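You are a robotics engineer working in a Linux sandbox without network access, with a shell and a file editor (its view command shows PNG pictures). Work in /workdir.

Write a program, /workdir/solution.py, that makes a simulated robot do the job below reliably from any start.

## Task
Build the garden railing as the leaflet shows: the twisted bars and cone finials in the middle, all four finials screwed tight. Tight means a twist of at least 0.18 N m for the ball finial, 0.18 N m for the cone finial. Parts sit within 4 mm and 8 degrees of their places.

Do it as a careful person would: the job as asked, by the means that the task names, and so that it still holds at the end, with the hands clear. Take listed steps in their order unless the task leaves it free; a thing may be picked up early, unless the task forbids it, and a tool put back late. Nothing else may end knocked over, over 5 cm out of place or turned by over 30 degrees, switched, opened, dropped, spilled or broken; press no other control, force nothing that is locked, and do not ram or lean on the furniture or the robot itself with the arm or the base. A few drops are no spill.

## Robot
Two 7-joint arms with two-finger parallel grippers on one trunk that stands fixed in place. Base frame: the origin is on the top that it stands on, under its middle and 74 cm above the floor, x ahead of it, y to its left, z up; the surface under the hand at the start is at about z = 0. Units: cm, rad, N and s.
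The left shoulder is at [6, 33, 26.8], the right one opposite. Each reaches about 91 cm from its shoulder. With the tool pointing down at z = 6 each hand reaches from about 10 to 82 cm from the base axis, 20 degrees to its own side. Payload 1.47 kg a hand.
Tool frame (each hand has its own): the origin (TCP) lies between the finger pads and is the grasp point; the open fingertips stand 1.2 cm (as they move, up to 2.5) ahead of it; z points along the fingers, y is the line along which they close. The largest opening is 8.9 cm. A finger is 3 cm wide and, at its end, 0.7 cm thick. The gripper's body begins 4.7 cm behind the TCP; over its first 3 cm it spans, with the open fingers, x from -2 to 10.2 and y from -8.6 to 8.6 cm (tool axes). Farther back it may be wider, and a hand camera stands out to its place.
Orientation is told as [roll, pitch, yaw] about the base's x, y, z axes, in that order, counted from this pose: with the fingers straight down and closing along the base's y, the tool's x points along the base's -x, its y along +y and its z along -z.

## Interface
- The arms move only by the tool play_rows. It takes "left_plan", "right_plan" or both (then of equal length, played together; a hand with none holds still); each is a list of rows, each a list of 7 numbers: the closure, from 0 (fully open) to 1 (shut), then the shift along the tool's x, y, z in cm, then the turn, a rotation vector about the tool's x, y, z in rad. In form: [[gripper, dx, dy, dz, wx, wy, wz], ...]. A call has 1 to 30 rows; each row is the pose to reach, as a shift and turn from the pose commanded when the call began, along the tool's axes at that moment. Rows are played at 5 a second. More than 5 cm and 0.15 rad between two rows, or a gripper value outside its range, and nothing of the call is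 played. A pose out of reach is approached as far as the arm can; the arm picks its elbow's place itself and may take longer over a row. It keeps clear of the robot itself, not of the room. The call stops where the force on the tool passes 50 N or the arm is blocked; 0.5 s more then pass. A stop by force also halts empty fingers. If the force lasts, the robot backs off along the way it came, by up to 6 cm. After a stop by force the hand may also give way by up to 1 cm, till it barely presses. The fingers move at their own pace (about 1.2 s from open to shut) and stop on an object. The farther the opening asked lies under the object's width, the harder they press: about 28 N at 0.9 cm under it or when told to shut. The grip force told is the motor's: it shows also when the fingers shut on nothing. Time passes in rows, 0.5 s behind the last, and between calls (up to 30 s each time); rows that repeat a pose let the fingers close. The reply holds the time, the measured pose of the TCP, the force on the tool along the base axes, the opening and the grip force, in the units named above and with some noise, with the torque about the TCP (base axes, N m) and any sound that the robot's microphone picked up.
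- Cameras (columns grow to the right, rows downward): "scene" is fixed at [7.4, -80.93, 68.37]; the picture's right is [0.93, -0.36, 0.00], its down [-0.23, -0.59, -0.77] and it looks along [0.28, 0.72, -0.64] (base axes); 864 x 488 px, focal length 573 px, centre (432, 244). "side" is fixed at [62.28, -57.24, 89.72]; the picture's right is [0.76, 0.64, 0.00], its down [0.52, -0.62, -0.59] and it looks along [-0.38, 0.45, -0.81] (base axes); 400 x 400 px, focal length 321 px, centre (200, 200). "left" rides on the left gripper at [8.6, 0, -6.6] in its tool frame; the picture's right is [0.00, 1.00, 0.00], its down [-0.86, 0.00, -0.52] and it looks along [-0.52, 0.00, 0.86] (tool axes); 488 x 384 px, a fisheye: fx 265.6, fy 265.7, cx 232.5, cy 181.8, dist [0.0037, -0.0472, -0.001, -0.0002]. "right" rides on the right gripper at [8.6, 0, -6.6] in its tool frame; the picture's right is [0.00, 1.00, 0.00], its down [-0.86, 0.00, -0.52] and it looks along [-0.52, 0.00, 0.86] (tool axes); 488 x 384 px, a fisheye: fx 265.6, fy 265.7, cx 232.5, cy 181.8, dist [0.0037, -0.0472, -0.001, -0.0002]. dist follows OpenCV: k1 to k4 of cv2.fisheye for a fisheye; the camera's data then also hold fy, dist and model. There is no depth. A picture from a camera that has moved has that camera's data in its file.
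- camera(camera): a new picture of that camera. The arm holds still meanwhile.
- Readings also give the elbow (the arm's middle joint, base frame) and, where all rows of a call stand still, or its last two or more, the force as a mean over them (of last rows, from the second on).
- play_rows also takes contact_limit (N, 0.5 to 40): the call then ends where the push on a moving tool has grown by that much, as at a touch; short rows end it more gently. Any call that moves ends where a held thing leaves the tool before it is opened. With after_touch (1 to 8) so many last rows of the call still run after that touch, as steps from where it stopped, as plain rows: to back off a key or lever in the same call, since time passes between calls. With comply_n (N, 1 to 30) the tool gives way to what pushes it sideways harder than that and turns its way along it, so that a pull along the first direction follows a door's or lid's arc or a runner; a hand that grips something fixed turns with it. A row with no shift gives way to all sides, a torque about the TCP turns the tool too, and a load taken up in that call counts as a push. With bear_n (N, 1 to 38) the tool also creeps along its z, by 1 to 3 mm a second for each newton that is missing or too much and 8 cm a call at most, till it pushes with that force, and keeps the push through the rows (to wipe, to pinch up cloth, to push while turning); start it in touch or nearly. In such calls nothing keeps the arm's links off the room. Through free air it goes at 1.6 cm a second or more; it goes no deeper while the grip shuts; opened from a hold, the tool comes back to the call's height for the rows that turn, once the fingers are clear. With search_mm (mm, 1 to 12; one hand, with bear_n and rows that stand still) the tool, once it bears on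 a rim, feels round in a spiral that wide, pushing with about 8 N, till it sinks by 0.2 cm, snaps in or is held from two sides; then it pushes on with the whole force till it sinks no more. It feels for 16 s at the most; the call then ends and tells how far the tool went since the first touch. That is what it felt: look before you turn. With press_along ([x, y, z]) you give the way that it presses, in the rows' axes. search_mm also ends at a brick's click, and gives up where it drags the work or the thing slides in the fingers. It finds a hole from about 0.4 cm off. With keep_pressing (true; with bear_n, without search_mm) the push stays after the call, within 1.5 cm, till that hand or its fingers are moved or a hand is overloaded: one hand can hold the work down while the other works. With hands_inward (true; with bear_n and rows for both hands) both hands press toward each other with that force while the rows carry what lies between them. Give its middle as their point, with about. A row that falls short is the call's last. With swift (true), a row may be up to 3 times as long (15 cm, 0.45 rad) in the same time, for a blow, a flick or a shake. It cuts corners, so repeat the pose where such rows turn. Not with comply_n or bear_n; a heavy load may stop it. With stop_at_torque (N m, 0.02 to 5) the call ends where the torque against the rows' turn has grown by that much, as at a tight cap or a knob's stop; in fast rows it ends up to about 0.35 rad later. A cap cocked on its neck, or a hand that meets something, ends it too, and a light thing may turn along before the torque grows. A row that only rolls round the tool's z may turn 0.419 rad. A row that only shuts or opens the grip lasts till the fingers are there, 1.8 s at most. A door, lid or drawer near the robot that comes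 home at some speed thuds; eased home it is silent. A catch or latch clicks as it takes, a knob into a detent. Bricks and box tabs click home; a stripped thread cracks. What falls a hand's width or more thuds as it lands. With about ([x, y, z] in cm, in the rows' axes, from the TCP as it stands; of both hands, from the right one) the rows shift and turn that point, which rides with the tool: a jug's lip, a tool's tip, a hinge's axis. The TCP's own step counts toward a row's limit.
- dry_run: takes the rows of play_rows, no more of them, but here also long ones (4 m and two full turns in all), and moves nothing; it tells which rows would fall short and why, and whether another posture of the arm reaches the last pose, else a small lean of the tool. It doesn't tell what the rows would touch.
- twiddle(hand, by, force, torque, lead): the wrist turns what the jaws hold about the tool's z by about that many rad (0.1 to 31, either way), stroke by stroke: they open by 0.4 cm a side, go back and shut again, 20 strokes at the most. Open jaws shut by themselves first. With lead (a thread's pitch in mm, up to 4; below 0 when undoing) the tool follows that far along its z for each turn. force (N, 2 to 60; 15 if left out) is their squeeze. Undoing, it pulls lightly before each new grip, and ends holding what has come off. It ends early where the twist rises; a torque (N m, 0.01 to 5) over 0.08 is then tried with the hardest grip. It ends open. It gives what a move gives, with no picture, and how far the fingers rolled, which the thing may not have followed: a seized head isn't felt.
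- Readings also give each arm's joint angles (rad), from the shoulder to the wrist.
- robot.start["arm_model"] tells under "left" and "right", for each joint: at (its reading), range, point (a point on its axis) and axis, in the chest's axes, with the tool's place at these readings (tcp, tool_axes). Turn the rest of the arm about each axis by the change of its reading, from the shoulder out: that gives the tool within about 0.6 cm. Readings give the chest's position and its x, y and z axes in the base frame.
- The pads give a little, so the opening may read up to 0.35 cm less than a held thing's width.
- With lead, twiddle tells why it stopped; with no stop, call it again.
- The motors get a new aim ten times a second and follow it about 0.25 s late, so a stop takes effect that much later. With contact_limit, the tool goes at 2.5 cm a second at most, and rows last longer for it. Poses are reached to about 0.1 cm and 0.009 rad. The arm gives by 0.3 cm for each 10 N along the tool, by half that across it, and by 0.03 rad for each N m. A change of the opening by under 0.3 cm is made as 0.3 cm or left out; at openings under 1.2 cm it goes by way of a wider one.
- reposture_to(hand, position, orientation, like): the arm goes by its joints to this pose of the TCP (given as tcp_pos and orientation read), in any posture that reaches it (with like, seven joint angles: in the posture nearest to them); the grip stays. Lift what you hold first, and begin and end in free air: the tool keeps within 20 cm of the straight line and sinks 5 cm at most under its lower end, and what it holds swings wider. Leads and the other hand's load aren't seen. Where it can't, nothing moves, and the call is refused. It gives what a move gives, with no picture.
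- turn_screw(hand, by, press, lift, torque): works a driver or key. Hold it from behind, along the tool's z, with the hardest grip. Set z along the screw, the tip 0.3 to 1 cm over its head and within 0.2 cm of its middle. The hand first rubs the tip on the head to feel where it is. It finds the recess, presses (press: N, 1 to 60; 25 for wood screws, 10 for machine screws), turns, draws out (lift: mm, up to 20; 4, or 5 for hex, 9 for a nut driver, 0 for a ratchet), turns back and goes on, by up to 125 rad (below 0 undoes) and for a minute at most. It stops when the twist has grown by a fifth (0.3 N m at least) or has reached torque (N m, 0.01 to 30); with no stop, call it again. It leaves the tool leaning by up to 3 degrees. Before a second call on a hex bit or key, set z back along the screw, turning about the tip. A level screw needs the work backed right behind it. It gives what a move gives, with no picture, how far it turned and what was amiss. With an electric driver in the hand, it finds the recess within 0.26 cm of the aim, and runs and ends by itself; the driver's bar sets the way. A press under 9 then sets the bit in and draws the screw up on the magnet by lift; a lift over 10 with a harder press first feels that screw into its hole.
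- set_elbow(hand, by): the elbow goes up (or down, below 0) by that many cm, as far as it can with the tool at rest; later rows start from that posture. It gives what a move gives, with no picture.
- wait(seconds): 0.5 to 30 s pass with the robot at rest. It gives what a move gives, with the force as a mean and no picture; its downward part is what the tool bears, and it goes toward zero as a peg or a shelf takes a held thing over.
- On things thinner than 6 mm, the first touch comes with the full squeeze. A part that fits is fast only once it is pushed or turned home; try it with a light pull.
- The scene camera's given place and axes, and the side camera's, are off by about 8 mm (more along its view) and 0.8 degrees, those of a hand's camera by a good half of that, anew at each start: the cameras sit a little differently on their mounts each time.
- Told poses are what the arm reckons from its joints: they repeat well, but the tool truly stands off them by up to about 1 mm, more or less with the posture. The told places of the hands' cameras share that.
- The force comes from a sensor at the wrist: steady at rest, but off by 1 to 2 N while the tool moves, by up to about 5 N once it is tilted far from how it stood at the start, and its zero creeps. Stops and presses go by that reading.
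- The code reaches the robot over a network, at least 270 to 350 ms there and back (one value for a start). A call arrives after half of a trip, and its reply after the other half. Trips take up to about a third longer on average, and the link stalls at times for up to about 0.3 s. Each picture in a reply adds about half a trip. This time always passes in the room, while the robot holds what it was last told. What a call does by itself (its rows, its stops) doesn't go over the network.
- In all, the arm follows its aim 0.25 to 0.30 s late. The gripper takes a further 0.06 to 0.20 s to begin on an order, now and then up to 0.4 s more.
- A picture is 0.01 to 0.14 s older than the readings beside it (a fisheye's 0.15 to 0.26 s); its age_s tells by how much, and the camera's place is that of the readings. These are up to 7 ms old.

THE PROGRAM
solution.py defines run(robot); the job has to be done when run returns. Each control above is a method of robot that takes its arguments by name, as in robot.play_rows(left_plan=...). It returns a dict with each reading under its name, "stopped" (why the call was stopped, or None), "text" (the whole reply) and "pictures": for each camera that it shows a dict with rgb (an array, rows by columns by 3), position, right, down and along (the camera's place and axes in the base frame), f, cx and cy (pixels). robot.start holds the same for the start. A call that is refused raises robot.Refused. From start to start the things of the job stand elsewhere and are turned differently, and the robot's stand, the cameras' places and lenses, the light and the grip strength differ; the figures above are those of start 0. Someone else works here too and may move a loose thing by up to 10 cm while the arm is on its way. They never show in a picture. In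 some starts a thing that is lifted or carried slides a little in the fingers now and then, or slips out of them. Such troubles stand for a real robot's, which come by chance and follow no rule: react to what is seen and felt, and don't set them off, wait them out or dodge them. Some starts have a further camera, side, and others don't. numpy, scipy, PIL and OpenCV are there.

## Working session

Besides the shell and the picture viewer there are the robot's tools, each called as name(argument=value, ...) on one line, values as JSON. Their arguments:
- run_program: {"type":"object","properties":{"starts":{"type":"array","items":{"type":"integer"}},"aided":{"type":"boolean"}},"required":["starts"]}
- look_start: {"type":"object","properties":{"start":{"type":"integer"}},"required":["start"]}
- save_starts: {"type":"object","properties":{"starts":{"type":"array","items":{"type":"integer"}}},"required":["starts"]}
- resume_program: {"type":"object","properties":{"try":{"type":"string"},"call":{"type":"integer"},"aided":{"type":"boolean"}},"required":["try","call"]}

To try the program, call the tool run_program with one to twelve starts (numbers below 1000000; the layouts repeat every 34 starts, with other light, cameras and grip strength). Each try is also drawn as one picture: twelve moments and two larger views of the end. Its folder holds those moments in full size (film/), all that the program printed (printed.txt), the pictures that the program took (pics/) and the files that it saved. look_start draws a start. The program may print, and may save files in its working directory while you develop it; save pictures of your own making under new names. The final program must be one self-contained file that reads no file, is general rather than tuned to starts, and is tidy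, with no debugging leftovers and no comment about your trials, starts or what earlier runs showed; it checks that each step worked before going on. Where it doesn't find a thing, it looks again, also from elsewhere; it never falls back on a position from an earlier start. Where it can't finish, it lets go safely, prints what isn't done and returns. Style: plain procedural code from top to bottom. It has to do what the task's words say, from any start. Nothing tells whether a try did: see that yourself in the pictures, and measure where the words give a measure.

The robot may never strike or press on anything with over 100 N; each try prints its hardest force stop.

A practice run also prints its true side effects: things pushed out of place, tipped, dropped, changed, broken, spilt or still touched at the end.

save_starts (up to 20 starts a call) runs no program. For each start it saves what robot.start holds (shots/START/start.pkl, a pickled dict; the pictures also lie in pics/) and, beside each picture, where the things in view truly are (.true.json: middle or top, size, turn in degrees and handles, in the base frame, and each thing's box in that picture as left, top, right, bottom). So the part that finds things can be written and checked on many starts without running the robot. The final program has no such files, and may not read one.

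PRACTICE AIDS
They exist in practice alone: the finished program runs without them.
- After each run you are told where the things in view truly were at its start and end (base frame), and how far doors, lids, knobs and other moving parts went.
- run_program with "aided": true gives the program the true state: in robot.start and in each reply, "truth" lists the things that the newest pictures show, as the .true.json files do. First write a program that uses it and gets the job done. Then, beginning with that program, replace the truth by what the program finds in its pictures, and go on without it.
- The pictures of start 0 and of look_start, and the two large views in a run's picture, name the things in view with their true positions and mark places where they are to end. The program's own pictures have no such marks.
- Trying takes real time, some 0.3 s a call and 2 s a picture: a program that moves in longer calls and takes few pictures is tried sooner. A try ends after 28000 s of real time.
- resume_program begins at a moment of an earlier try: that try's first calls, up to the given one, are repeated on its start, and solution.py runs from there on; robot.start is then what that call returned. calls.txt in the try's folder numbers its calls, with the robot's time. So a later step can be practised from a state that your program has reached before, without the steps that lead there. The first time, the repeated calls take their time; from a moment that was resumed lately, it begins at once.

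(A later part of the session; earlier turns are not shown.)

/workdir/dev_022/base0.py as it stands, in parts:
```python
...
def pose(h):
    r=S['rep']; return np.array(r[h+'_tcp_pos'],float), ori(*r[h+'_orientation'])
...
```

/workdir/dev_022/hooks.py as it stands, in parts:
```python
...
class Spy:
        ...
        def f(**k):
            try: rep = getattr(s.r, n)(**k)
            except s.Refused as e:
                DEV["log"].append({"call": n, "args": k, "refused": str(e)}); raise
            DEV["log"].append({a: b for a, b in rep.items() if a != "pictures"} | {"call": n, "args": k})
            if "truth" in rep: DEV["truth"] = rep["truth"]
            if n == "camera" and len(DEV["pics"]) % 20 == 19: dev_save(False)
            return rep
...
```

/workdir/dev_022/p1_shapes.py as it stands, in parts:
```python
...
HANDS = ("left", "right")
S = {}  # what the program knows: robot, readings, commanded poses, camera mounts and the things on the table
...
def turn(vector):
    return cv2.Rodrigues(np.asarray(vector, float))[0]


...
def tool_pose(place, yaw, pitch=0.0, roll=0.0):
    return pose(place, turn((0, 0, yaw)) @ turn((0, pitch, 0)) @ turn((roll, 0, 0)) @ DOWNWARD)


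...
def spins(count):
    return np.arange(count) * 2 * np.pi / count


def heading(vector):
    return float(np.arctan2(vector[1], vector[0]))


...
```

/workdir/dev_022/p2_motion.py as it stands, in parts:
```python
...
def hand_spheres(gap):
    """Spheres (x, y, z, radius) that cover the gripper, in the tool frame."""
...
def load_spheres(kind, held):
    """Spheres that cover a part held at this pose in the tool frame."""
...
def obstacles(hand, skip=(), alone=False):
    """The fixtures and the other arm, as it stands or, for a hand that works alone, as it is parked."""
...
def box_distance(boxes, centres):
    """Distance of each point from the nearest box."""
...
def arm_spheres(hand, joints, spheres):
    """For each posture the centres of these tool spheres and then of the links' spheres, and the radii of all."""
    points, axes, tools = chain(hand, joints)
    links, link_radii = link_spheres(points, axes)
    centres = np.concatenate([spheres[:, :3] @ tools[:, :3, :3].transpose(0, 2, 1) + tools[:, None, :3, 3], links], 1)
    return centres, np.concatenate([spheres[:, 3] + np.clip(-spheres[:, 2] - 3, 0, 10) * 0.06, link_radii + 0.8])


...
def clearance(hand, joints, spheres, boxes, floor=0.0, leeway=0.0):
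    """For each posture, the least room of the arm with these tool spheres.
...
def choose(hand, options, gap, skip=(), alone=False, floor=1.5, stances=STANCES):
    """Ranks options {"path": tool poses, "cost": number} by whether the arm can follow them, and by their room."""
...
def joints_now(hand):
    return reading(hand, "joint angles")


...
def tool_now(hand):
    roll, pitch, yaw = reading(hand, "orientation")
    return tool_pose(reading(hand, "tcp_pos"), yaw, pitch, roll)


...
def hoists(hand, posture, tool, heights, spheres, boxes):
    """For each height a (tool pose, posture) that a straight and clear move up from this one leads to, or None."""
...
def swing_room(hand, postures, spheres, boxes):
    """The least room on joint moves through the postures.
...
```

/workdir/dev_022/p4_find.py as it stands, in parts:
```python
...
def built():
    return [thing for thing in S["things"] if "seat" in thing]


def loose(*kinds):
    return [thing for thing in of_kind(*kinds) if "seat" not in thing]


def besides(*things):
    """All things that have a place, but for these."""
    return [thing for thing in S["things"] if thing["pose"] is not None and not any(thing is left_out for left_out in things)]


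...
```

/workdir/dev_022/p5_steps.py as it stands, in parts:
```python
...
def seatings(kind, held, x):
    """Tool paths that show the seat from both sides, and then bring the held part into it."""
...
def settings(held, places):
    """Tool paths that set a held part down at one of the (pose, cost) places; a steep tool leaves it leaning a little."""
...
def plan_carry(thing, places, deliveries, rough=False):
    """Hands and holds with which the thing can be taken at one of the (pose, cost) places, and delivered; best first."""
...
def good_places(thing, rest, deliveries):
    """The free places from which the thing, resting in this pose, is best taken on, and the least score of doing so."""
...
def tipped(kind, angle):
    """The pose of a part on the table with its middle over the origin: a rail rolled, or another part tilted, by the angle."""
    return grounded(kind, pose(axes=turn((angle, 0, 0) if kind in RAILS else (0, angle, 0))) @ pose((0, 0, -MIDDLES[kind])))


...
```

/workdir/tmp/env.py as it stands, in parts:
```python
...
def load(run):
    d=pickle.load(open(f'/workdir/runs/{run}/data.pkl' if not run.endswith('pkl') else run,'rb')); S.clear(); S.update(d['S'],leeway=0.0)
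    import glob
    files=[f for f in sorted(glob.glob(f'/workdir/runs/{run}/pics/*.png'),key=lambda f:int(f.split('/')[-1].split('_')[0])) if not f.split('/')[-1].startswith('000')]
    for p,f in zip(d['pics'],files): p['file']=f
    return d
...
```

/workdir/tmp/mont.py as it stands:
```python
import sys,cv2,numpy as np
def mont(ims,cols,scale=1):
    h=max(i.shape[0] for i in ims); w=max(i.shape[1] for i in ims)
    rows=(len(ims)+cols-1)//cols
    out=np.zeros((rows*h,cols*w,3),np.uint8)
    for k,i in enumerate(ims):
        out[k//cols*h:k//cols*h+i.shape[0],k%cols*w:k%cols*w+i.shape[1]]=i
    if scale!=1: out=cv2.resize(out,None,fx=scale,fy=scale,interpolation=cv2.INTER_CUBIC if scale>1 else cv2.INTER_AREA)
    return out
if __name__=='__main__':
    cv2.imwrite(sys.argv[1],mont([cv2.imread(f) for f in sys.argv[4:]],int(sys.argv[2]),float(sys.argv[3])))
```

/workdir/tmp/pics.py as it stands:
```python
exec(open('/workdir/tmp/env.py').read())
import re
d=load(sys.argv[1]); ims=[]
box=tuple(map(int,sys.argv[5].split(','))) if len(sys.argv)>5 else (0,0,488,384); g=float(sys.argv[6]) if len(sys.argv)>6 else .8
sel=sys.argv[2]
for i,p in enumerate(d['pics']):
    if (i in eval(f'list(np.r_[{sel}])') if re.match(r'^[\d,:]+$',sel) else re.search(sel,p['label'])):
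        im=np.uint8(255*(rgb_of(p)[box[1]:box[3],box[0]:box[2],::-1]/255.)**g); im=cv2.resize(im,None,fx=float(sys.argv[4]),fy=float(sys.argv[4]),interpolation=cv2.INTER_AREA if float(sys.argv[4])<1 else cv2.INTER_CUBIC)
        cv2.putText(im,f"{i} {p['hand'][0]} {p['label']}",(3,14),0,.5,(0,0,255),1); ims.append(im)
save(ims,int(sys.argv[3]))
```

```bash
cd /workdir; grep -n "PLAN cone" runs/022_start322/log.txt | head -1; awk '/PLAN cone/{f=1} f' runs/022_start322/log.txt | cut -c1-190 | head -60
```

```text
258:[864 p85] PLAN cone -4.0 right 2.6 0.0 stop rough [18.421  3.528  1.699] 1.76
[864 p85] PLAN cone -4.0 right 2.6 0.0 stop rough [18.421  3.528  1.699] 1.76
[886 p86] refit cone [ 0.077  0.033 -0.   ] 1.76 0.78 0.88 []
[889 p87] refit cone [-0.044 -0.05   0.   ] 1.76 0.81 0.87 []
[889 p87]    TRUE cone finial [16.0, 2.3, 1.2] [-0.6, 2.9] -64.0 101
[895 p87] grip [16.59, 2.62, 2.8] [0.0, -0.002, -2.695] F [-0.2, -1.0, 0.7] gap 2.67
[908 p87] MOVE [21.99, 6.48, 2.77] [-0.002, 0.001, 2.62] F [0.3, -0.5, 0.2] gap 2.67
[908 p87] landed -0.03 [21.99, 6.48, 2.77] [-0.002, 0.001, 2.62] F [0.3, -0.5, 0.2] gap 2.67
[920 p89] identify [22.   6.5  1.3] [('c1.8', 0.86), ('c1.5', 0.75), ('c1.8', 0.63), ('c1.5', 0.61)]
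[920 p89] found cone 0.86 [21.97   6.419  1.304] 1.76
[920 p89] PLAN cone -4.0 right 2.6 0.0 stop rough [23.76   5.393  1.699] 1.76
[944 p90] refit cone [0.015 0.061 0.   ] 1.76 0.78 0.87 []
[947 p91] refit cone [ 0.019 -0.009  0.   ] 1.76 0.66 0.87 []
[947 p91]    TRUE cone finial [21.4, 6.8, 1.2] [-0.6, 2.9] -120.0 101
[953 p91] grip [21.97, 6.47, 2.78] [0.005, -0.002, 2.639] F [0.3, -1.1, 0.5] gap 2.67
[965 p91] MOVE [22.06, 6.53, 2.76] [0.004, -0.002, 2.621] F [0.1, -1.1, 0.2] gap 2.67
[965 p91] landed -0.02 [22.06, 6.53, 2.76] [0.004, -0.002, 2.621] F [0.1, -1.1, 0.2] gap 2.67
[977 p93] identify [22.   6.5  1.3] [('c1.8', 0.85), ('c1.5', 0.73), ('c1.8', 0.62), ('c1.5', 0.6)]
[977 p93] found cone 0.85 [22.033  6.512  1.304] 1.76
[977 p93] PLAN cone -4.0 right 2.6 0.0 stop rough [23.819  5.48   1.699] 1.76
[1001 p94] refit cone [0.005 0.007 0.   ] 1.76 0.82 0.88 []
[1004 p95] refit cone [-0.011 -0.02   0.   ] 1.76 0.72 0.86 []
[1004 p95]    TRUE cone finial [21.5, 6.8, 1.2] [-0.6, 2.9] -121.0 101
[1010 p95] grip [22.07, 6.52, 2.83] [0.002, -0.003, 2.615] F [0.4, -1.0, 0.3] gap 2.67
[1022 p95] MOVE [22.01, 6.54, 2.82] [0.0, 0.002, 2.616] F [0.3, -0.9, 0.5] gap 2.67
[1022 p95] landed -0.01 [22.01, 6.54, 2.82] [0.0, 0.002, 2.616] F [0.3, -0.9, 0.5] gap 2.67
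[1034 p97] identify [22.   6.5  1.3] [('c1.8', 0.85), ('c1.5', 0.74), ('c1.8', 0.62), ('c1.5', 0.62)]
[1034 p97] found cone 0.85 [22.012  6.491  1.304] 1.76
[1034 p97] PLAN cone -4.0 right 2.6 0.0 stop rough [23.784  5.436  1.699] 1.76
[1057 p98] refit cone [0.009 0.04  0.   ] 1.76 0.84 0.87 []
[1060 p99] refit cone [0.014 0.001 0.   ] 1.76 0.75 0.87 []
[1060 p99]    TRUE cone finial [21.5, 6.8, 1.2] [-0.6, 2.9] -120.0 101
[1066 p99] grip [22.03, 6.53, 2.77] [0.003, -0.004, 2.62] F [0.0, -0.8, 0.3] gap 2.67
[1078 p99] MOVE [22.03, 6.55, 2.78] [0.0, 0.003, 2.621] F [0.0, -0.6, 0.0] gap 2.67
[1078 p99] landed 0.01 [22.03, 6.55, 2.78] [0.0, 0.003, 2.621] F [0.0, -0.6, 0.0] gap 2.67
[1090 p101] identify [22.   6.5  1.3] [('c1.8', 0.87), ('c1.5', 0.73), ('c1.5', 0.63), ('c1.8', 0.61)]
[1090 p101] found cone 0.87 [22.015  6.514  1.304] 1.76
[1090 p101] PLAN cone -4.0 right 2.6 0.0 stop rough [23.786  5.458  1.699] 1.76
[1113 p102] refit cone [0.071 0.035 0.   ] 1.76 0.79 0.87 []
[1116 p103] refit cone [-0.055 -0.001  0.   ] 1.76 0.78 0.87 []
[1116 p103]    TRUE cone finial [21.5, 6.8, 1.2] [-0.6, 2.9] -120.0 101
[1122 p103] grip [22.05, 6.51, 2.83] [-0.004, 0.002, 2.614] F [0.3, -0.4, 0.5] gap 2.67
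[1134 p103] MOVE [21.97, 6.55, 2.81] [-0.002, 0.0, 2.616] F [-0.1, -0.6, 0.2] gap 2.67
[1134 p103] landed -0.02 [21.97, 6.55, 2.81] [-0.002, 0.0, 2.616] F [-0.1, -0.6, 0.2] gap 2.67
[1146 p105] identify [22.   6.5  1.3] [('c1.8', 0.85), ('c1.5', 0.74), ('c1.8', 0.63), ('c1.5', 0.59)]
[1146 p105] found cone 0.85 [21.992  6.524  1.304] 1.76
[1146 p105] PLAN cone -4.0 right 2.6 0.0 stop rough [23.773  5.484  1.699] 1.76
[1169 p106] refit cone [-0.     0.026  0.   ] 1.76 0.84 0.88 []
[1172 p107] refit cone [0.    0.032 0.   ] 1.76 0.77 0.88 []
[1172 p107]    TRUE cone finial [21.4, 6.9, 1.2] [-0.6, 2.9] -120.0 101
[1178 p107] grip [21.98, 6.61, 2.74] [0.003, -0.004, 2.632] F [0.2, -0.8, 0.3] gap 2.67
[1189 p107] MOVE [21.99, 6.5, 2.77] [0.004, -0.002, 2.623] F [0.2, -0.6, 0.2] gap 2.67
[1189 p107] landed 0.03 [21.99, 6.5, 2.77] [0.004, -0.002, 2.623] F [0.2, -0.6, 0.2] gap 2.67
[1201 p109] identify [22.   6.5  1.3] [('c1.8', 0.85), ('c1.5', 0.74), ('c1.8', 0.62), ('c1.5', 0.59)]
[1201 p109] found cone 0.85 [21.979  6.466  1.304] 1.76
[1201 p109] PLAN cone -4.0 right 2.6 0.0 stop rough [23.742  5.395  1.699] 1.76
[1224 p110] refit cone [0.026 0.042 0.   ] 1.76 0.84 0.88 []
[1228 p111] refit cone [0.045 0.019 0.   ] 1.76 0.76 0.87 []
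[1228 p111]    TRUE cone finial [21.4, 6.8, 1.2] [-0.6, 2.9] -121.0 101
[1233 p111] grip [22.01, 6.51, 2.81] [0.005, -0.002, 2.623] F [0.0, -0.9, 0.4] gap 2.67
[1245 p111] MOVE [21.99, 6.51, 2.8] [0.002, 0.003, 2.616] F [-0.2, -0.8, 0.6] gap 2.67
```

```bash
cd /workdir && awk '/PLAN ball/{f=1} f' runs/022_start324/log.txt | grep -v "twiddle\|stroke\|identify\|in place" | cut -c1-190 | head -110
```

```text
[1587 p107] PLAN ball -12.0 right 2.3 0 stop  [12.603 20.572  1.219] 1.52
[1599 p107] detour 0
[1610 p108] refit ball [-0.018 -0.036 -0.   ] 1.52 0.93 0.89 []
[1613 p109] refit ball [ 0.02  -0.036 -0.   ] 1.52 0.88 0.89 []
[1613 p109]    TRUE ball finial [13.0, 18.8, 1.2] [-0.1, 2.6] 11.0 87
[1619 p109] grip [13.14, 17.75, 3.01] [0.0, -0.398, 1.761] F [-0.3, 0.0, 0.2] gap 2.67 head pan, tilt: [-0.073, 1.068]
[1621 p109] no route
[1621 p109] option failed [ 38.822 -13.423   6.956] 1.1941484152680215
[1621 p109] no route
[1621 p109] option failed [ 38.    -13.643   6.956] 1.050578184127808
[1621 p109] no route
[1621 p109] option failed [ 38.822 -10.577   6.956] 1.1941484277843273
[1621 p109] no route
[1621 p109] option failed [ 37.178 -13.423   6.956] 1.141980218887329
[1621 p109] ASTRAY there is no way for the ball finial 
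[1626 p109] MOVE [13.11, 17.76, 12.48] [0.0, -0.396, 1.761] F [-0.1, 0.1, 0.0] gap 0.0 head pan, tilt: [-0.073, 1.068] stopped in row 1 (right hand): the held thing left the tool; the comman
[1626 p109] landed 9.47 [13.11, 17.76, 12.48] [0.0, -0.396, 1.761] F [-0.1, 0.1, 0.0] gap 0.0 head pan, tilt: [-0.073, 1.068] stopped in row 1 (right hand): the held thing left the tool; the
[1626 p109] no route
[1653 p113] parked right True
[1667 p117] railing [0.084 0.078] 0.78
[1667 p117] block 0.86
[1667 p117] bar plain -7.5 0.34 0.03
[1667 p117] bar twisted -2.5 0.3 0.03
[1667 p117] bar plain 2.5 0.34 0.04
[1667 p117] bar twisted 7.5 0.25 0.03
[1667 p117] found ball 0.7 [11.891 10.845  1.32 ] 1.52
[1674 p118] detour 0
[1685 p119] found ball 0.82 [11.857 10.871  1.32 ] 1.52
[1685 p119] stock lea[63.1  5.2  0. ] foo[21.8 -7.  -0. ] bal[32.8 31.5  1.2]L res[ 39.2 -34.9   0. ] blo[37.8 13.4  0. ] bal[11.8  8.9  1.2]L
[1685 p119] PLAN ball -12.0 right 0.8 0.3 stop rough [11.784  8.875  1.219] 1.52
[1720 p119] parked left True
[1722 p119] detour 0
[1729 p120] refit ball [-0.048 -0.097  0.   ] 1.52 0.81 0.9 []
[1733 p121] refit ball [ 0.037 -0.014 -0.   ] 1.52 0.7 0.89 []
[1733 p121]    TRUE ball finial [11.9, 10.8, 1.2] [-0.5, 3.0] 7.0 87
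[1739 p121] grip [11.87, 10.76, 2.81] [0.002, -0.002, -1.606] F [-0.4, -0.2, 0.5] gap 2.67 head pan, tilt: [-0.073, 1.068]
[1741 p121] no route
[1741 p121] option failed [ 38.   -12.     6.81] 1.3635060310363771
[1741 p121] no route
[1741 p121] option failed [ 38.   -12.     6.81] 1.3633148193359377
[1741 p121] no route
[1741 p121] option failed [ 38.   -12.     6.81] 1.362111282348633
[1741 p121] no route
[1741 p121] option failed [ 38.   -12.     6.81] 1.3602182388305666
[1741 p121] no route
[1741 p121] option failed [ 38.   -12.     6.81] 1.3581444740295412
[1741 p121] no route
[1741 p121] option failed [ 38.   -12.     6.81] 1.3564426422119142
[1741 p121] ASTRAY there is no way for the ball finial 
[1741 p121] no route
[1741 p121] option failed [11.87 10.76 12.31] 0.2932686843872072
[1741 p121] no route
[1741 p121] option failed [ 38.004 -12.001   6.811] 1.4272343635559084
[1741 p121] detour 0
[1759 p121] MOVE [38.03, -11.97, 2.8] [-0.002, -0.004, 1.538] F [-0.4, -0.3, 0.7] gap 2.67 head pan, tilt: [-0.073, 1.068]
[1759 p121] landed -0.01 [38.03, -11.97, 2.8] [-0.002, -0.004, 1.538] F [-0.4, -0.3, 0.7] gap 2.67 head pan, tilt: [-0.073, 1.068]
[1784 p125] parked right True
[1797 p129] railing [-0.005 -0.006] 0.78
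[1797 p129] block 0.86
[1797 p129] bar plain -7.5 0.32 0.03
[1797 p129] bar twisted -2.5 0.29 0.03
[1797 p129] bar plain 2.5 0.36 0.04
[1797 p129] bar twisted 7.5 0.26 0.03
[1797 p129] found ball 0.79 [ 38.039 -12.161   1.32 ] 1.52
[1810 p131] found ball 0.84 [ 38.098 -11.981   1.32 ] 1.52
[1810 p131] stock lea[63.1  5.2  0. ] foo[21.8 -7.  -0. ] bal[32.8 31.5  1.2]L res[ 39.2 -34.9   0. ] blo[37.8 13.5 -0. ] bal[ 38.2 -10.    1.2]L
[1810 p131] PLAN ball -12.0 left 2.3 0 stop  [38.17  -9.985  1.219] 1.52
[1827 p132] refit ball [ 0.036 -0.039 -0.   ] 1.52 0.86 0.92 []
[1831 p133] refit ball [-0.013 -0.014  0.   ] 1.52 0.81 0.93 []
[1831 p133]    TRUE ball finial [38.1, -11.9, 1.2] [-0.5, 3.0] -173.0 87
[1838 p133] grip [38.13, -13.07, 3.06] [0.003, -0.557, 1.541] F [0.2, -0.6, 1.1] gap 2.67 head pan, tilt: [-0.073, 1.068]
[1852 p133] MOVE [38.8, -10.5, 3.18] [0.003, 0.962, 1.045] F [-0.8, 0.4, 0.8] gap 2.67 head pan, tilt: [-0.073, 1.068]
[1852 p133] landed 0.08 [38.8, -10.5, 3.18] [0.003, 0.962, 1.045] F [-0.8, 0.4, 0.8] gap 2.67 head pan, tilt: [-0.073, 1.068]
[1857 p133] PLAN ball -12.0 left 4.7 0   [ 38. -12.   0.] 0.0
[1868 p134] refit ball [-0.09  -0.162  0.   ] 0.0 0.96 0.92 []
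[1871 p135] refit ball [-0.005 -0.001  0.   ] 0.0 0.95 0.95 []
[1871 p135]    TRUE ball finial [37.9, -12.1, 2.0] [0.0, 3.9] -138.0 0
[1878 p135] grip [37.93, -12.11, 4.35] [-0.003, -0.002, -2.096] F [-0.5, -0.4, 0.6] gap 2.67 head pan, tilt: [-0.073, 1.068]
[1893 p137] held ball 3 0.81 [-0.   -0.04  0.09  0.01 -0.06  0.  ]
[1893 p137] held ball 1 0.74 [ 0.06 -0.03  0.    0.   -0.   -0.  ]
[1893 p137] railing [0.105 0.024] 0.57
[1893 p137] top [0.026 0.022] 0.55
[1902 p137] over [ 0.017 -0.022]
[1904 p137] MOVE [21.69, -18.34, 24.57] [0.002, 0.001, -2.602] F [-0.2, 0.3, -0.3] gap 2.67 head pan, tilt: [-0.073, 1.068]
[1904 p137] gauge 0.02 [-0.2  0.3 -0.3]
[1915 p139] held ball 3 0.83 [ 0.   -0.04  0.12  0.01 -0.06  0.  ]
[1915 p139] held ball 1 0.68 [ 0.08 -0.04  0.    0.   -0.   -0.  ]
[1915 p139] railing [-0.011  0.012] 0.57
[1915 p139] top [0.027 0.025] 0.55
[1925 p139] over [-0.073 -0.014]
[1927 p139] MOVE [22.05, -18.83, 24.56] [-0.001, -0.002, -2.597] F [-0.5, 0.3, 0.2] gap 2.67 head pan, tilt: [-0.073, 1.068]
[1927 p139]    TRUE ball finial [22.0, -18.8, 22.2] [20.2, 24.2] -167.0 1
[1927 p139] in -0.01 [22.05, -18.83, 24.56] [-0.001, -0.002, -2.597] F [-0.5, 0.3, 0.2] gap 2.67 head pan, tilt: [-0.073, 1.068]
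[1945 p139] press 20.00 [21.94, -18.86, 24.37] [-0.002, -0.009, -2.629] F [0.4, -4.2, 0.7] gap 2.67 the left tool went since the first touch: [-0.11, 0.04, -0.02] head pan, tilt: [-0.073, 1.
[2146 p140] railing [ 0.01  -0.061] 0.81
[2146 p140] check ball [(np.float64(0.02), 0.76), (np.float64(0.04), 0.67), (np.float64(1.4), 0.04), (np.float64(1.91), 0.01), (np.float64(2.91), 0.01), (np.float64(3.16), 0.06)]
[2146 p140]    TRUE ball finial [21.9, -18.9, 21.3] [19.3, 23.2] 161.0 0
[2161 p140] MOVE [21.75, -18.31, 23.87] [0.002, -0.002, -1.272] F [0.7, -0.1, -0.2] gap 2.67 head pan, tilt: [-0.073, 1.068] stopped in row 3 (left hand): the torque grew by the amount asked
[2167 p140] MOVE [21.76, -18.3, 23.86] [0.004, -0.002, -1.271] F [0.4, 0.1, -0.1] gap 2.67 head pan, tilt: [-0.073, 1.068] stopped in row 3 (left hand): the torque grew by the amount asked; 
[2174 p141] railing [0.006 0.032] 0.81
[2174 p141] check ball [(np.float64(0.05), 0.8), (np.float64(0.07), 0.72), (np.float64(1.34), 0.11), (np.float64(1.92), 0.07), (np.float64(2.88), 0.1), (np.float64(3.39), 0.1)]
[2174 p141]    TRUE ball finial [21.9, -18.9, 21.3] [19.3, 23.2] 161.0 0
[2174 p141] PLAN ball 12.0 left 1.1 0.0 stop rough [32.79  31.548  1.219] 1.52
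[2197 p142] refit ball [-0.054  0.108 -0.   ] 1.52 0.83 0.89 []
[2201 p143] refit ball [-0.025  0.084  0.   ] 1.52 0.74 0.9 []
[2201 p143]    TRUE ball finial [30.9, 32.2, 1.2] [-0.1, 2.6] -106.0 87
[2207 p143] grip [30.74, 32.24, 2.73] [0.002, -0.002, 2.887] F [-0.3, 0.2, 0.2] gap 2.67 head pan, tilt: [-0.073, 1.068]
[2222 p143] MOVE [45.99, 36.05, 2.73] [0.0, 0.001, 1.574] F [0.2, -0.1, 0.0] gap 2.67 head pan, tilt: [-0.073, 1.068]
[2222 p143] landed 0.00 [45.99, 36.05, 2.73] [0.0, 0.001, 1.574] F [0.2, -0.1, 0.0] gap 2.67 head pan, tilt: [-0.073, 1.068]
[2234 p145] found ball 0.86 [45.924 35.98   1.32 ] 1.52
```

```bash
cd /workdir && cat > tmp/y3.py <<'E'
exec(open('/workdir/tmp/env.py').read())
import time
d=load('022_start322'); S['failed']=[]; S['parked']=dict.fromkeys(HANDS,True)
print([(t['kind'],t['pose'][:3,3].round(1)) for t in besides(*built())])
for thing in loose('cone'):
    kind,frame=thing['kind'],thing['pose']
    to_seat=lambda held: seatings(kind,held,-4.)
    upright,then=good_places(thing,np.eye(4),to_seat)
    print('upright',len(upright),then,sorted({(*f[:2,3].round(),round(c,1)) for f,c in upright}))
    P=plan_carry(thing,[(frame,0)],lambda held: settings(held,upright))
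    print([(p['hand'],round(p['score'],1),round(p['cost'],1),round(p['takes'][0]['room'],2),round(p['takes'][0]['score'],1)) for p in P])
    rest=tipped(kind,np.pi/2)
    places,least=good_places(thing,rest,lambda held: settings(held,upright))
    print(least,[(*f[:2,3].round(1),round(heading(f[:3,2]),2),round(c,1)) for f,c in places][:20])
    print(frame.round(2))
E
timeout 560 python3 tmp/y3.py
```

```text
[('leaflet', array([ 65.1, -15.5,   0. ])), ('foot', array([ 26.2, -12.3,   0. ])), ('block', array([44.3, 14.7,  0. ])), ('ball', array([27. , 22.7,  1.2])), ('ball', array([31.9,  2.1,  1.2])), ('cone', array([13.4, 11.7,  1.7])), ('rest', array([ 43.6, -39.5,   0. ])), ('cone', array([23.8,  5.5,  1.7]))]
upright 72 5.94933373815494 [(np.float64(14.0), np.float64(2.0), np.float64(0.5)), (np.float64(14.0), np.float64(14.0), np.float64(0.2)), (np.float64(30.0), np.float64(10.0), np.float64(1.0)), (np.float64(34.0), np.float64(34.0), np.float64(0.1)), (np.float64(46.0), np.float64(38.0), np.float64(0.0)), (np.float64(58.0), np.float64(34.0), np.float64(0.9))]
[('left', np.float64(3.1), 0, np.float64(0.33), np.float64(1.6)), ('left', np.float64(2.1), 2.4, np.float64(0.96), np.float64(3.0))]
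5.530912791789509 [(np.float64(43.9), np.float64(38.5), 0.0, np.float64(0.0)), (np.float64(47.8), np.float64(39.6), -2.62, np.float64(0.0)), (np.float64(47.1), np.float64(40.3), -2.09, np.float64(0.0)), (np.float64(45.0), np.float64(40.3), -1.05, np.float64(0.0)), (np.float64(44.2), np.float64(39.6), -0.52, np.float64(0.0)), (np.float64(31.9), np.float64(34.5), 0.0, np.float64(0.1)), (np.float64(32.2), np.float64(33.4), 0.52, np.float64(0.1)), (np.float64(35.1), np.float64(36.3), -2.09, np.float64(0.1)), (np.float64(34.0), np.float64(36.6), -1.57, np.float64(0.1)), (np.float64(33.0), np.float64(36.3), -1.05, np.float64(0.1)), (np.float64(11.9), np.float64(14.5), 0.0, np.float64(0.2)), (np.float64(12.2), np.float64(13.4), 0.52, np.float64(0.2)), (np.float64(14.0), np.float64(16.6), -1.57, np.float64(0.2)), (np.float64(13.0), np.float64(16.3), -1.05, np.float64(0.2)), (np.float64(12.2), np.float64(15.6), -0.52, np.float64(0.2)), (np.float64(11.9), np.float64(2.5), 0.0, np.float64(0.5)), (np.float64(12.2), np.float64(1.5), 0.52, np.float64(0.5)), (np.float64(13.0), np.float64(0.7), 1.05, np.float64(0.5)), (np.float64(14.0), np.float64(0.4), 1.57, np.float64(0.5)), (np.float64(12.2), np.float64(3.6), -0.52, np.float64(0.5))]
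[[ 0.    1.   -0.02 13.4 ]
 [ 0.19 -0.02 -0.98 11.72]
 [-0.98 -0.   -0.19  1.7 ]
 [ 0.    0.    0.    1.  ]]
upright 72 5.94933373815104 [(np.float64(22.0), np.float64(6.0), np.float64(0.0)), (np.float64(34.0), np.float64(-62.0), np.float64(1.1)), (np.float64(34.0), np.float64(34.0), np.float64(0.2)), (np.float64(46.0), np.float64(38.0), np.float64(0.0)), (np.float64(58.0), np.float64(34.0), np.float64(0.8)), (np.float64(62.0), np.float64(18.0), np.float64(0.9))]
[]
5.637169054641857 [(np.float64(19.9), np.float64(6.5), 0.0, np.float64(0.0)), (np.float64(20.2), np.float64(5.4), 0.52, np.float64(0.0)), (np.float64(21.0), np.float64(4.7), 1.05, np.float64(0.0)), (np.float64(22.0), np.float64(4.4), 1.57, np.float64(0.0)), (np.float64(23.8), np.float64(5.4), 2.62, np.float64(0.0)), (np.float64(24.1), np.float64(6.5), 3.14, np.float64(0.0)), (np.float64(21.0), np.float64(8.3), -1.05, np.float64(0.0)), (np.float64(20.2), np.float64(7.6), -0.52, np.float64(0.0)), (np.float64(43.9), np.float64(38.5), 0.0, np.float64(0.0)), (np.float64(47.8), np.float64(39.6), -2.62, np.float64(0.0)), (np.float64(47.1), np.float64(40.3), -2.09, np.float64(0.0)), (np.float64(45.0), np.float64(40.3), -1.05, np.float64(0.0)), (np.float64(44.2), np.float64(39.6), -0.52, np.float64(0.0)), (np.float64(31.9), np.float64(34.5), 0.0, np.float64(0.2)), (np.float64(35.1), np.float64(36.3), -2.09, np.float64(0.2)), (np.float64(34.0), np.float64(36.6), -1.57, np.float64(0.2)), (np.float64(33.0), np.float64(36.3), -1.05, np.float64(0.2)), (np.float64(59.8), np.float64(33.4), 2.62, np.float64(0.8)), (np.float64(60.1), np.float64(34.5), 3.14, np.float64(0.8)), (np.float64(59.8), np.float64(35.6), -2.62, np.float64(0.8))]
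[[ 0.16 -0.51 -0.84 23.75]
 [-0.1  -0.86  0.51  5.46]
 [-0.98 -0.   -0.19  1.7 ]
 [ 0.    0.    0.    1.  ]]
```

```bash
cd /workdir && grep -v "twiddle\|stroke\|identify\|in place\|\] bar \|TRUE.*xx" runs/022_start321/log.txt | sed 's/head pan.*\]//' | cut -c1-170 | awk '/PLAN plain/{f=1} /PLAN straight/{f=0} f' | head -130
```

```text
[425 p44] PLAN plain -12.0 left 7.0 0   [47.751 24.903  0.8  ] 0.0
[434 p45] refit plain [-0.013  0.072  0.   ] 0.0 0.89 0.54 []
[437 p45]    TRUE plain bar [47.9, 24.9, 10.3] [0.8, 19.8] -100.0 0
[443 p45] grip [47.75, 24.94, 15.53] [0.002, 0.002, -1.754] F [-0.2, -0.6, 0.4] gap 1.2
[462 p47] held plain 5 0.88 [ 0.02  0.02  0.    0.   -0.02 -0.  ]
[462 p47] railing [0.06  0.041] 0.85
[472 p47] over [-0.147 -0.038]
[475 p47] MOVE [36.85, -9.21, 19.34] [0.002, 0.012, 1.346] F [0.3, -0.5, -1.3] gap 1.2
[475 p47] gauge 0.01 [ 0.3 -0.5 -1.3]
[486 p49] held plain 5 0.85 [-0.04 -0.   -0.   -0.   -0.   -0.  ]
[486 p49] railing [0.012 0.021] 0.85
[495 p49] over [-0.026  0.018]
[498 p49] MOVE [37.59, -9.25, 19.17] [-0.005, 0.017, 1.339] F [0.5, -0.1, -1.1] gap 1.2
[501 p49]    TRUE plain bar [37.7, -9.3, 13.3] [3.8, 22.9] 77.0 1
[501 p49] in -0.79 [37.6, -9.21, 18.55] [-0.003, 0.019, 1.339] F [0.3, -0.7, -1.1] gap 1.2
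[505 p49] MOVE [37.64, -9.32, 15.94] [-0.005, 0.019, 1.339] F [0.9, -1.1, -1.5] gap 1.2
[505 p49] down -0.00 [37.64, -9.32, 15.94] [-0.005, 0.019, 1.339] F [0.9, -1.1, -1.5] gap 1.2
[511 p50] railing [-0.027 -0.082] 0.89
[511 p50] check plain [(np.float64(-0.14), 0.83), (np.float64(0.68), 0.5), (np.float64(1.4), 0.39), (np.float64(1.88), 0.4), (np.float64(2.81), 0.25), (np.float64(3.48), 
[511 p50]    TRUE plain bar [37.8, -9.4, 10.7] [1.2, 20.2] 77.0 0
[511 p50] PLAN plain 12.0 left 6.9 0   [45.95  15.105  0.8  ] 0.0
[518 p51] refit plain [ 0.03  -0.109 -0.   ] 0.0 0.92 0.45 []
[521 p51]    TRUE plain bar [46.2, 15.1, 10.3] [0.8, 19.8] -100.0 0
[527 p51] grip [46.02, 14.95, 15.52] [0.002, -0.004, 1.384] F [0.3, -0.1, 0.4] gap 1.2
[539 p52] MOVE [16.45, -1.78, 24.61] [0.003, 0.0, 1.345] F [0.6, -0.3, 0.1] gap 0.0 heard: thud stopped in row 3 (left hand): the held thing left the tool; the commanded 
[545 p53] railing [-0.094 -0.013] 0.83
[545 p53] check plain [(np.float64(-0.01), 0.08), (np.float64(0.7), -0.08), (np.float64(1.38), -0.02), (np.float64(2.09), -0.01), (np.float64(2.8), 0.01), (np.float64(3.3
[545 p53]    TRUE plain bar [9.0, 0.0, 5.6] [-0.1, 11.4] -103.0 57
[549 p54] railing [0.117 0.054] 0.91
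[549 p54] check plain [(np.float64(0.08), 0.04), (np.float64(0.7), -0.1), (np.float64(1.31), -0.04), (np.float64(2.11), -0.06), (np.float64(2.68), -0.03), (np.float64(3.4
[549 p54]    TRUE plain bar [9.0, 0.0, 5.6] [-0.1, 11.3] -103.0 57
[568 p58] parked left True
[581 p62] railing [-0.143  0.089] 0.8
[581 p62] block 0.74
[581 p62] line 0.39 (array([11.392, -1.013,  8.301]), array([-0.128,  0.093, -0.987]))
[581 p62] line 0.26 (array([9.119, 0.713, 6.723]), array([-0.248, -0.089, -0.965]))
[581 p62] line 0.29 (array([16.311, -2.539, 11.621]), array([ 0.104, -0.082,  0.991]))
[581 p62] line 0.14 None
[581 p62] short of ['plain']
[628 p67] line 0.46 (array([  2.066, -76.002,  14.443]), array([ 1.   , -0.   ,  0.011]))
[628 p67] found plain 0.84 [  3.534 -76.208  14.642] 1.54
[636 p68] line 0.39 (array([12.59 , -1.497,  7.103]), array([-0.521,  0.236, -0.82 ]))
[636 p68] line 0.33 (array([ 24.5, -76. ,  14.6]), array([-1.,  0.,  0.]))
[636 p68] line 0.33 (array([ 62.892, -35.272,   7.694]), array([0.604, 0.103, 0.79 ]))
[636 p68] line 0.26 (array([ 51.25, -76.5 ,   1.6 ]), array([1., 0., 0.]))
[636 p68] found plain 0.71 [  3.516 -76.208  14.642] 1.54
[636 p68] stock lea[ 61.7 -13.4   0. ] foo[26.1 -6.7 -0. ] str[ 37.6 -37.4   1.2] scr[ 44.  -36.9   1.2] knu[  6.9 -20.6   0. ] knu[ 12.1 -46.8   0. ] knu[ 31.5 -52.5   0
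[636 p68] PLAN plain 12.0 right -3.4 4.8 stop rough [ -4.48  -76.216  14.374] 1.54
[658 p69] refit plain [-0.765 -0.26  -0.   ] 1.54 0.08 0.42 []
[658 p69] ASTRAY the plain bar is not where it was 
[680 p73] parked right True
[694 p77] railing [-0.021  0.019] 0.76
[694 p77] block 0.74
[694 p77] line 0.4 (array([11.518, -1.105,  9.06 ]), array([ 0.151, -0.1  ,  0.983]))
[694 p77] line 0.27 (array([16.989, -2.814, 12.074]), array([ 0.081, -0.047,  0.996]))
[694 p77] line 0.25 (array([9.28 , 0.54 , 6.661]), array([-0.263, -0.089, -0.961]))
[694 p77] line 0.18 (array([55.19 ,  7.975, 13.542]), array([-0.992, -0.123, -0.   ]))
[694 p77] line 0.15 None
[694 p77] short of ['plain']
[707 p77] parked left True
[749 p82] line 0.38 (array([ 66.557, -76.499,   4.472]), array([-1.   , -0.001,  0.008]))
[749 p82] found plain 0.82 [ 67.643 -76.728   4.716] 1.49
[749 p82] stock lea[ 61.7 -13.4   0. ] foo[26.1 -6.7 -0. ] str[ 37.6 -37.4   1.2] scr[ 44.  -36.9   1.2] knu[  6.9 -20.6   0. ] knu[ 12.1 -46.8   0. ] knu[ 31.5 -52.5   0
[749 p82] PLAN plain 12.0 right -4.5 6.3 stop rough [ 59.67  -76.889   4.084] 1.49
[762 p83] refit plain [ 0.043 -0.556  0.   ] 1.49 0.07 0.39 []
[762 p83] ASTRAY the plain bar is not where it was 
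[788 p87] parked right True
[803 p91] railing [ 0.024 -0.028] 0.83
[803 p91] block 0.75
[803 p91] line 0.38 (array([11.145, -0.767,  7.735]), array([ 0.185, -0.113,  0.976]))
[803 p91] line 0.26 (array([16.429, -2.28 ,  8.158]), array([ 0.154, -0.128,  0.98 ]))
[803 p91] line 0.21 (array([ 9.891, -0.317,  7.349]), array([ 0.245, -0.105,  0.964]))
[803 p91] line 0.18 (array([54.941,  7.759, 11.589]), array([-0.99 , -0.143,  0.002]))
[803 p91] line 0.16 None
[803 p91] short of ['plain']
[816 p91] parked left True
[859 p96] line 0.38 (array([ 66.501, -76.5  ,   4.431]), array([ 1.   , -0.002, -0.014]))
[859 p96] line 0.36 (array([  8.25, -76.5 ,   4.6 ]), array([-1.,  0.,  0.]))
[859 p96] found plain 0.88 [  7.464 -76.788   4.672] 1.53
[876 p97] line 0.38 (array([ 66.509, -76.5  ,   4.386]), array([-1.   ,  0.   ,  0.002]))
[876 p97] line 0.36 (array([ 20.418, -76.502,   2.599]), array([-1., -0., -0.]))
[876 p97] line 0.35 (array([11.502, -1.01 ,  9.516]), array([-0.184,  0.108, -0.977]))
[876 p97] line 0.31 (array([ 62.25 , -35.502,   6.8  ]), array([-0.577, -0.082, -0.812]))
[876 p97] found plain 0.83 [ 67.882 -76.688   4.582] 1.52
[876 p97] stock lea[ 61.7 -13.4   0. ] foo[26.1 -6.6 -0. ] str[ 37.6 -37.4   1.2] scr[ 44.  -36.9   1.2] knu[  6.9 -20.6   0. ] knu[ 12.1 -46.8   0. ] knu[ 31.5 -52.5   0
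[876 p97] PLAN plain 12.0 right -5.4 5.7 stop rough [ 59.891 -76.776   4.211] 1.52
[891 p97] detour 0
[907 p98] refit plain [-0.002  0.677  0.   ] 1.52 0.41 0.46 []
[910 p99] refit plain [-0.02   0.352  0.   ] 1.52 0.37 0.46 []
[910 p99]    TRUE plain bar [37.8, -9.4, 10.7] [1.2, 20.2] 77.0 0
[916 p99] bad grip [67.89, -75.1, 5.8] [-0.601, -0.044, 0.019] F [0.2, 0.2, 0.2] gap 0.0
[921 p99] ASTRAY the plain bar cannot be gripped as planned 
[947 p103] parked right True
[961 p107] railing [-0.003  0.005] 0.83
[961 p107] block 0.75
[961 p107] line 0.34 (array([12.794, -0.372,  2.586]), array([ 0.945, -0.327, -0.001]))
[961 p107] line 0.18 (array([55.063,  7.944, 13.614]), array([0.993, 0.121, 0.003]))
[961 p107] line 0.16 None
[961 p107] found plain 0.75 [11.912  0.009  2.451] 1.34
[977 p109] line 0.49 (array([5.874, 1.279, 9.713]), array([ 0.402, -0.583,  0.706]))
[977 p109] line 0.41 (array([ 8.355, -3.899, 11.43 ]), array([-0.284,  0.394, -0.874]))
[977 p109] line 0.45 (array([ 6.442, -5.249,  8.809]), array([-0.337,  0.262, -0.904]))
[977 p109] line 0.41 (array([7.681, 4.21 , 6.779]), array([-0.374, -0.269, -0.888]))
[977 p109] found plain 0.7 [12.001  0.079  2.741] 1.31
[977 p109] stock lea[ 61.7 -13.4   0. ] foo[26.1 -6.7 -0. ] str[ 37.6 -37.4   1.2] scr[ 44.  -36.9   1.2] knu[  6.9 -20.6   0. ] knu[ 12.1 -46.8   0. ] knu[ 31.5 -52.5   
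[977 p109] PLAN plain 12.0 left -1.7 3.4 stop rough [19.254 -2.59   0.672] 1.31
[998 p110] refit plain [ 0.289 -0.064  0.   ] 1.31 0.59 0.53 []
[1002 p111] refit plain [-0.325  0.052 -0.   ] 1.31 0.4 0.54 []
[1002 p111]    TRUE plain bar [10.9, 0.4, 3.0] [0.0, 6.1] -110.0 75
[1008 p111] grip [10.51, 1.09, 4.66] [0.297, -0.262, 2.787] F [0.6, -0.1, 1.8] gap 1.2
[1024 p111] MOVE [40.55, 45.28, 2.69] [0.299, 0.002, -2.096] F [1.1, -0.2, -0.9] gap 1.2
[1024 p111] landed 0.68 [40.55, 45.28, 2.69] [0.299, 0.002, -2.096] F [1.1, -0.2, -0.9] gap 1.2
[1039 p113] found plain 0.77 [42.402 47.079  0.6  ] 1.57
[1039 p113] PLAN plain 12.0 left 5.7 0   [46.529 53.932  0.6  ] 1.57
[1048 p114] refit plain [ 0.108  0.126 -0.   ] 1.57 0.94 0.64 []
[1051 p115] refit plain [-0.045 -0.14  -0.   ] 1.57 0.98 0.55 []
[1051 p115]    TRUE plain bar [41.7, 45.8, 0.6] [0.0, 1.2] -31.0 90
[1058 p115] grip [40.95, 44.58, 2.77] [0.002, 1.002, -2.112] F [0.0, -0.9, 2.1] gap 1.2
[1062 p116] held plain 5 0.95 [-0.   -0.06  0.   -0.    0.01  0.  ]
[1079 p118] held plain 5 0.97 [-0.    0.02  0.    0.   -0.01 -0.  ]
[1079 p118] railing [ 0.174 -0.045] 0.67
[1089 p118] over [0.023 0.011]
[1092 p118] MOVE [15.63, -2.05, 15.58] [0.007, -0.566, -1.803] F [1.1, -0.4, 1.1] gap 1.2
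[1092 p118] gauge 0.07 [ 1.1 -0.4  1.1]
[1103 p120] held plain 5 0.99 [-0.    0.    0.   -0.   -0.01 -0.  ]
[1103 p120] railing [-0.007 -0.005] 0.7
[1114 p120] over [ 0.002 -0.022]
[1116 p120] MOVE [14.82, -1.87, 15.57] [-0.002, -0.557, -1.789] F [1.0, -0.4, 1.2] gap 1.2
[1116 p120]    TRUE plain bar [14.5, -3.9, 14.1] [4.6, 23.6] -12.0 1
[1116 p120] in -0.03 [14.82, -1.87, 15.57] [-0.002, -0.557, -1.789] F [1.0, -0.4, 1.2] gap 1.2
```

```bash
cd /workdir && cat > tmp/y4.py <<'E'
exec(open('/workdir/tmp/env.py').read())
import time
d=load('022_start324'); S['failed']=[]
L=[l for l in d['log'] if 'clock' in l and l['call']!='dry_run']
for clock,ballpos in ((1621.5,(13,18.8)),(1741.5,(11.9,10.8))):
    S['reply']=[l for l in L if l['clock']<=clock][-1]; hand='right'
    S['aim']={h:tool_now(h) for h in HANDS}; S['parked']={'left':True,'right':False}; S['closure']={'left':0,'right':1}
    S['things']=[t for t in S['things'] if t['kind']!='ball']
    print(S['reply']['clock'],S['aim'][hand][:3,3],joints_now(hand).round(2),joints_now('left').round(2))
    spheres=np.vstack([hand_spheres(2.7),load_spheres('ball',pose((0,0,1),turn((0,1.57,0))))]); boxes=obstacles(hand)
    print('room now',clearance(hand,joints_now(hand)[None],spheres,boxes))
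    heights=list(range(8,60,4))
    up=hoists(hand,joints_now(hand),S['aim'][hand],heights,spheres,boxes)
    print([(h,None if u is None else u[0][:3,3].round().tolist()) for h,u in zip(heights,up)])
    c,r=arm_spheres(hand,joints_now(hand)[None],spheres)
    for k,b in enumerate(boxes):
        dd=box_distance([b],c)[0]-r
        if dd.min()<3: print(k,b[0][:3,3].round(),b[1],b[2],dd.min().round(1),dd.argmin()-len(spheres),c[0,dd.argmin()].round())
    for yaw in spins(6):
        goal=tool_pose((38,-12,6.8),yaw)
        R=choose(hand,[{'path':[goal],'cost':0}],3.7)
        if R:
            o=R[0]; dn=hoists(hand,o['joints'],goal,heights,spheres,boxes)
            print(round(yaw,1),round(o['room'],1),o['joints'].round(1),[round(float(swing_room(hand,[u[1],v[1]],spheres,boxes)),1) if u and v else None for u,v in zip(up,dn)])
E
timeout 560 python3 tmp/y4.py; python3 tmp/pics.py 022_start321 "63,66,81,97" 2 1.3
```

```text
1621.4 [13.18 17.71  8.54] [1.42 0.21 0.04 2.37 0.56 0.21 2.3 ] [-0.01 -0.6   0.    1.6   0.    1.2   0.6 ]
room now [1.15]
[(8, [13.0, 18.0, 9.0]), (12, [13.0, 18.0, 12.0]), (16, None), (20, None), (24, None), (28, None), (32, None), (36, None), (40, None), (44, [13.0, 17.0, 44.0]), (48, None), (52, None), (56, None)]
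2 [-6.  0. 45.] (4, 0, 35) 3 1.1 1 [ 6.  5. 31.]
23 [22.  7. 20.] (1.2, 1.2, 1.6) 0 2.0 -19 [14. 11. 25.]
28 [22. -3. 23.] (0, 0, 0.9) 0.7 2.4 2 [14. -0. 28.]
48 [ 6. 33. 27.] (0, 0, 0) 13.7 2.6 -11 [12. 17. 20.]
0.0 3.6 [ 0.6  0.   0.   2.6  0.   0.6 -2.6] [-5.5, -3.9, None, None, None, None, None, None, None, 1.5, None, None, None]
1.0 3.7 [0.6 0.  0.  2.6 0.  0.6 2.7] [-4.3, -3.6, None, None, None, None, None, None, None, 1.5, None, None, None]
2.1 3.7 [0.6 0.  0.  2.6 0.  0.6 1.6] [-4.3, -3.7, None, None, None, None, None, None, None, 1.5, None, None, None]
3.1 3.7 [0.6 0.  0.  2.6 0.  0.6 0.6] [-5.0, -3.7, None, None, None, None, None, None, None, 1.5, None, None, None]
4.2 3.7 [ 0.6  0.   0.   2.6  0.   0.6 -0.5] [-5.4, -3.8, None, None, None, None, None, None, None, 1.5, None, None, None]
5.2 3.7 [ 0.6  0.   0.   2.6  0.   0.6 -1.5] [-5.2, -3.9, None, None, None, None, None, None, None, 1.5, None, None, None]
1741.0 [11.83 10.74  8.31] [ 0.8   0.18  0.64  2.33 -0.17  0.68  0.03] [-0.02 -0.6   0.01  1.6   0.01  1.2  -1.92]
room now [0.491]
[(8, [12.0, 11.0, 8.0]), (12, None), (16, None), (20, None), (24, None), (28, None), (32, None), (36, None), (40, None), (44, None), (48, None), (52, None), (56, None)]
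2 [-6.  0. 45.] (4, 0, 35) 3 0.5 1 [ 7.  3. 33.]
21 [22. -7. 19.] (14, 1.2, 0.4) 0 2.9 -21 [15. 11. 18.]
23 [22.  7. 20.] (1.2, 1.2, 1.6) 0 2.1 -15 [17. 11. 23.]
48 [ 6. 33. 27.] (0, 0, 0) 13.7 2.4 -10 [12. 20. 15.]
0.0 3.6 [ 0.6  0.   0.   2.6  0.   0.6 -2.6] [-5.6, None, None, None, None, None, None, None, None, None, None, None, None]
1.0 3.7 [0.6 0.  0.  2.6 0.  0.6 2.7] [-5.6, None, None, None, None, None, None, None, None, None, None, None, None]
2.1 3.7 [0.6 0.  0.  2.6 0.  0.6 1.6] [-5.3, None, None, None, None, None, None, None, None, None, None, None, None]
3.1 3.7 [0.6 0.  0.  2.6 0.  0.6 0.6] [-5.2, None, None, None, None, None, None, None, None, None, None, None, None]
4.2 3.7 [ 0.6  0.   0.   2.6  0.   0.6 -0.5] [-5.2, None, None, None, None, None, None, None, None, None, None, None, None]
5.2 3.7 [ 0.6  0.   0.   2.6  0.   0.6 -1.5] [-5.2, None, None, None, None, None, None, None, None, None, None, None, None]
```

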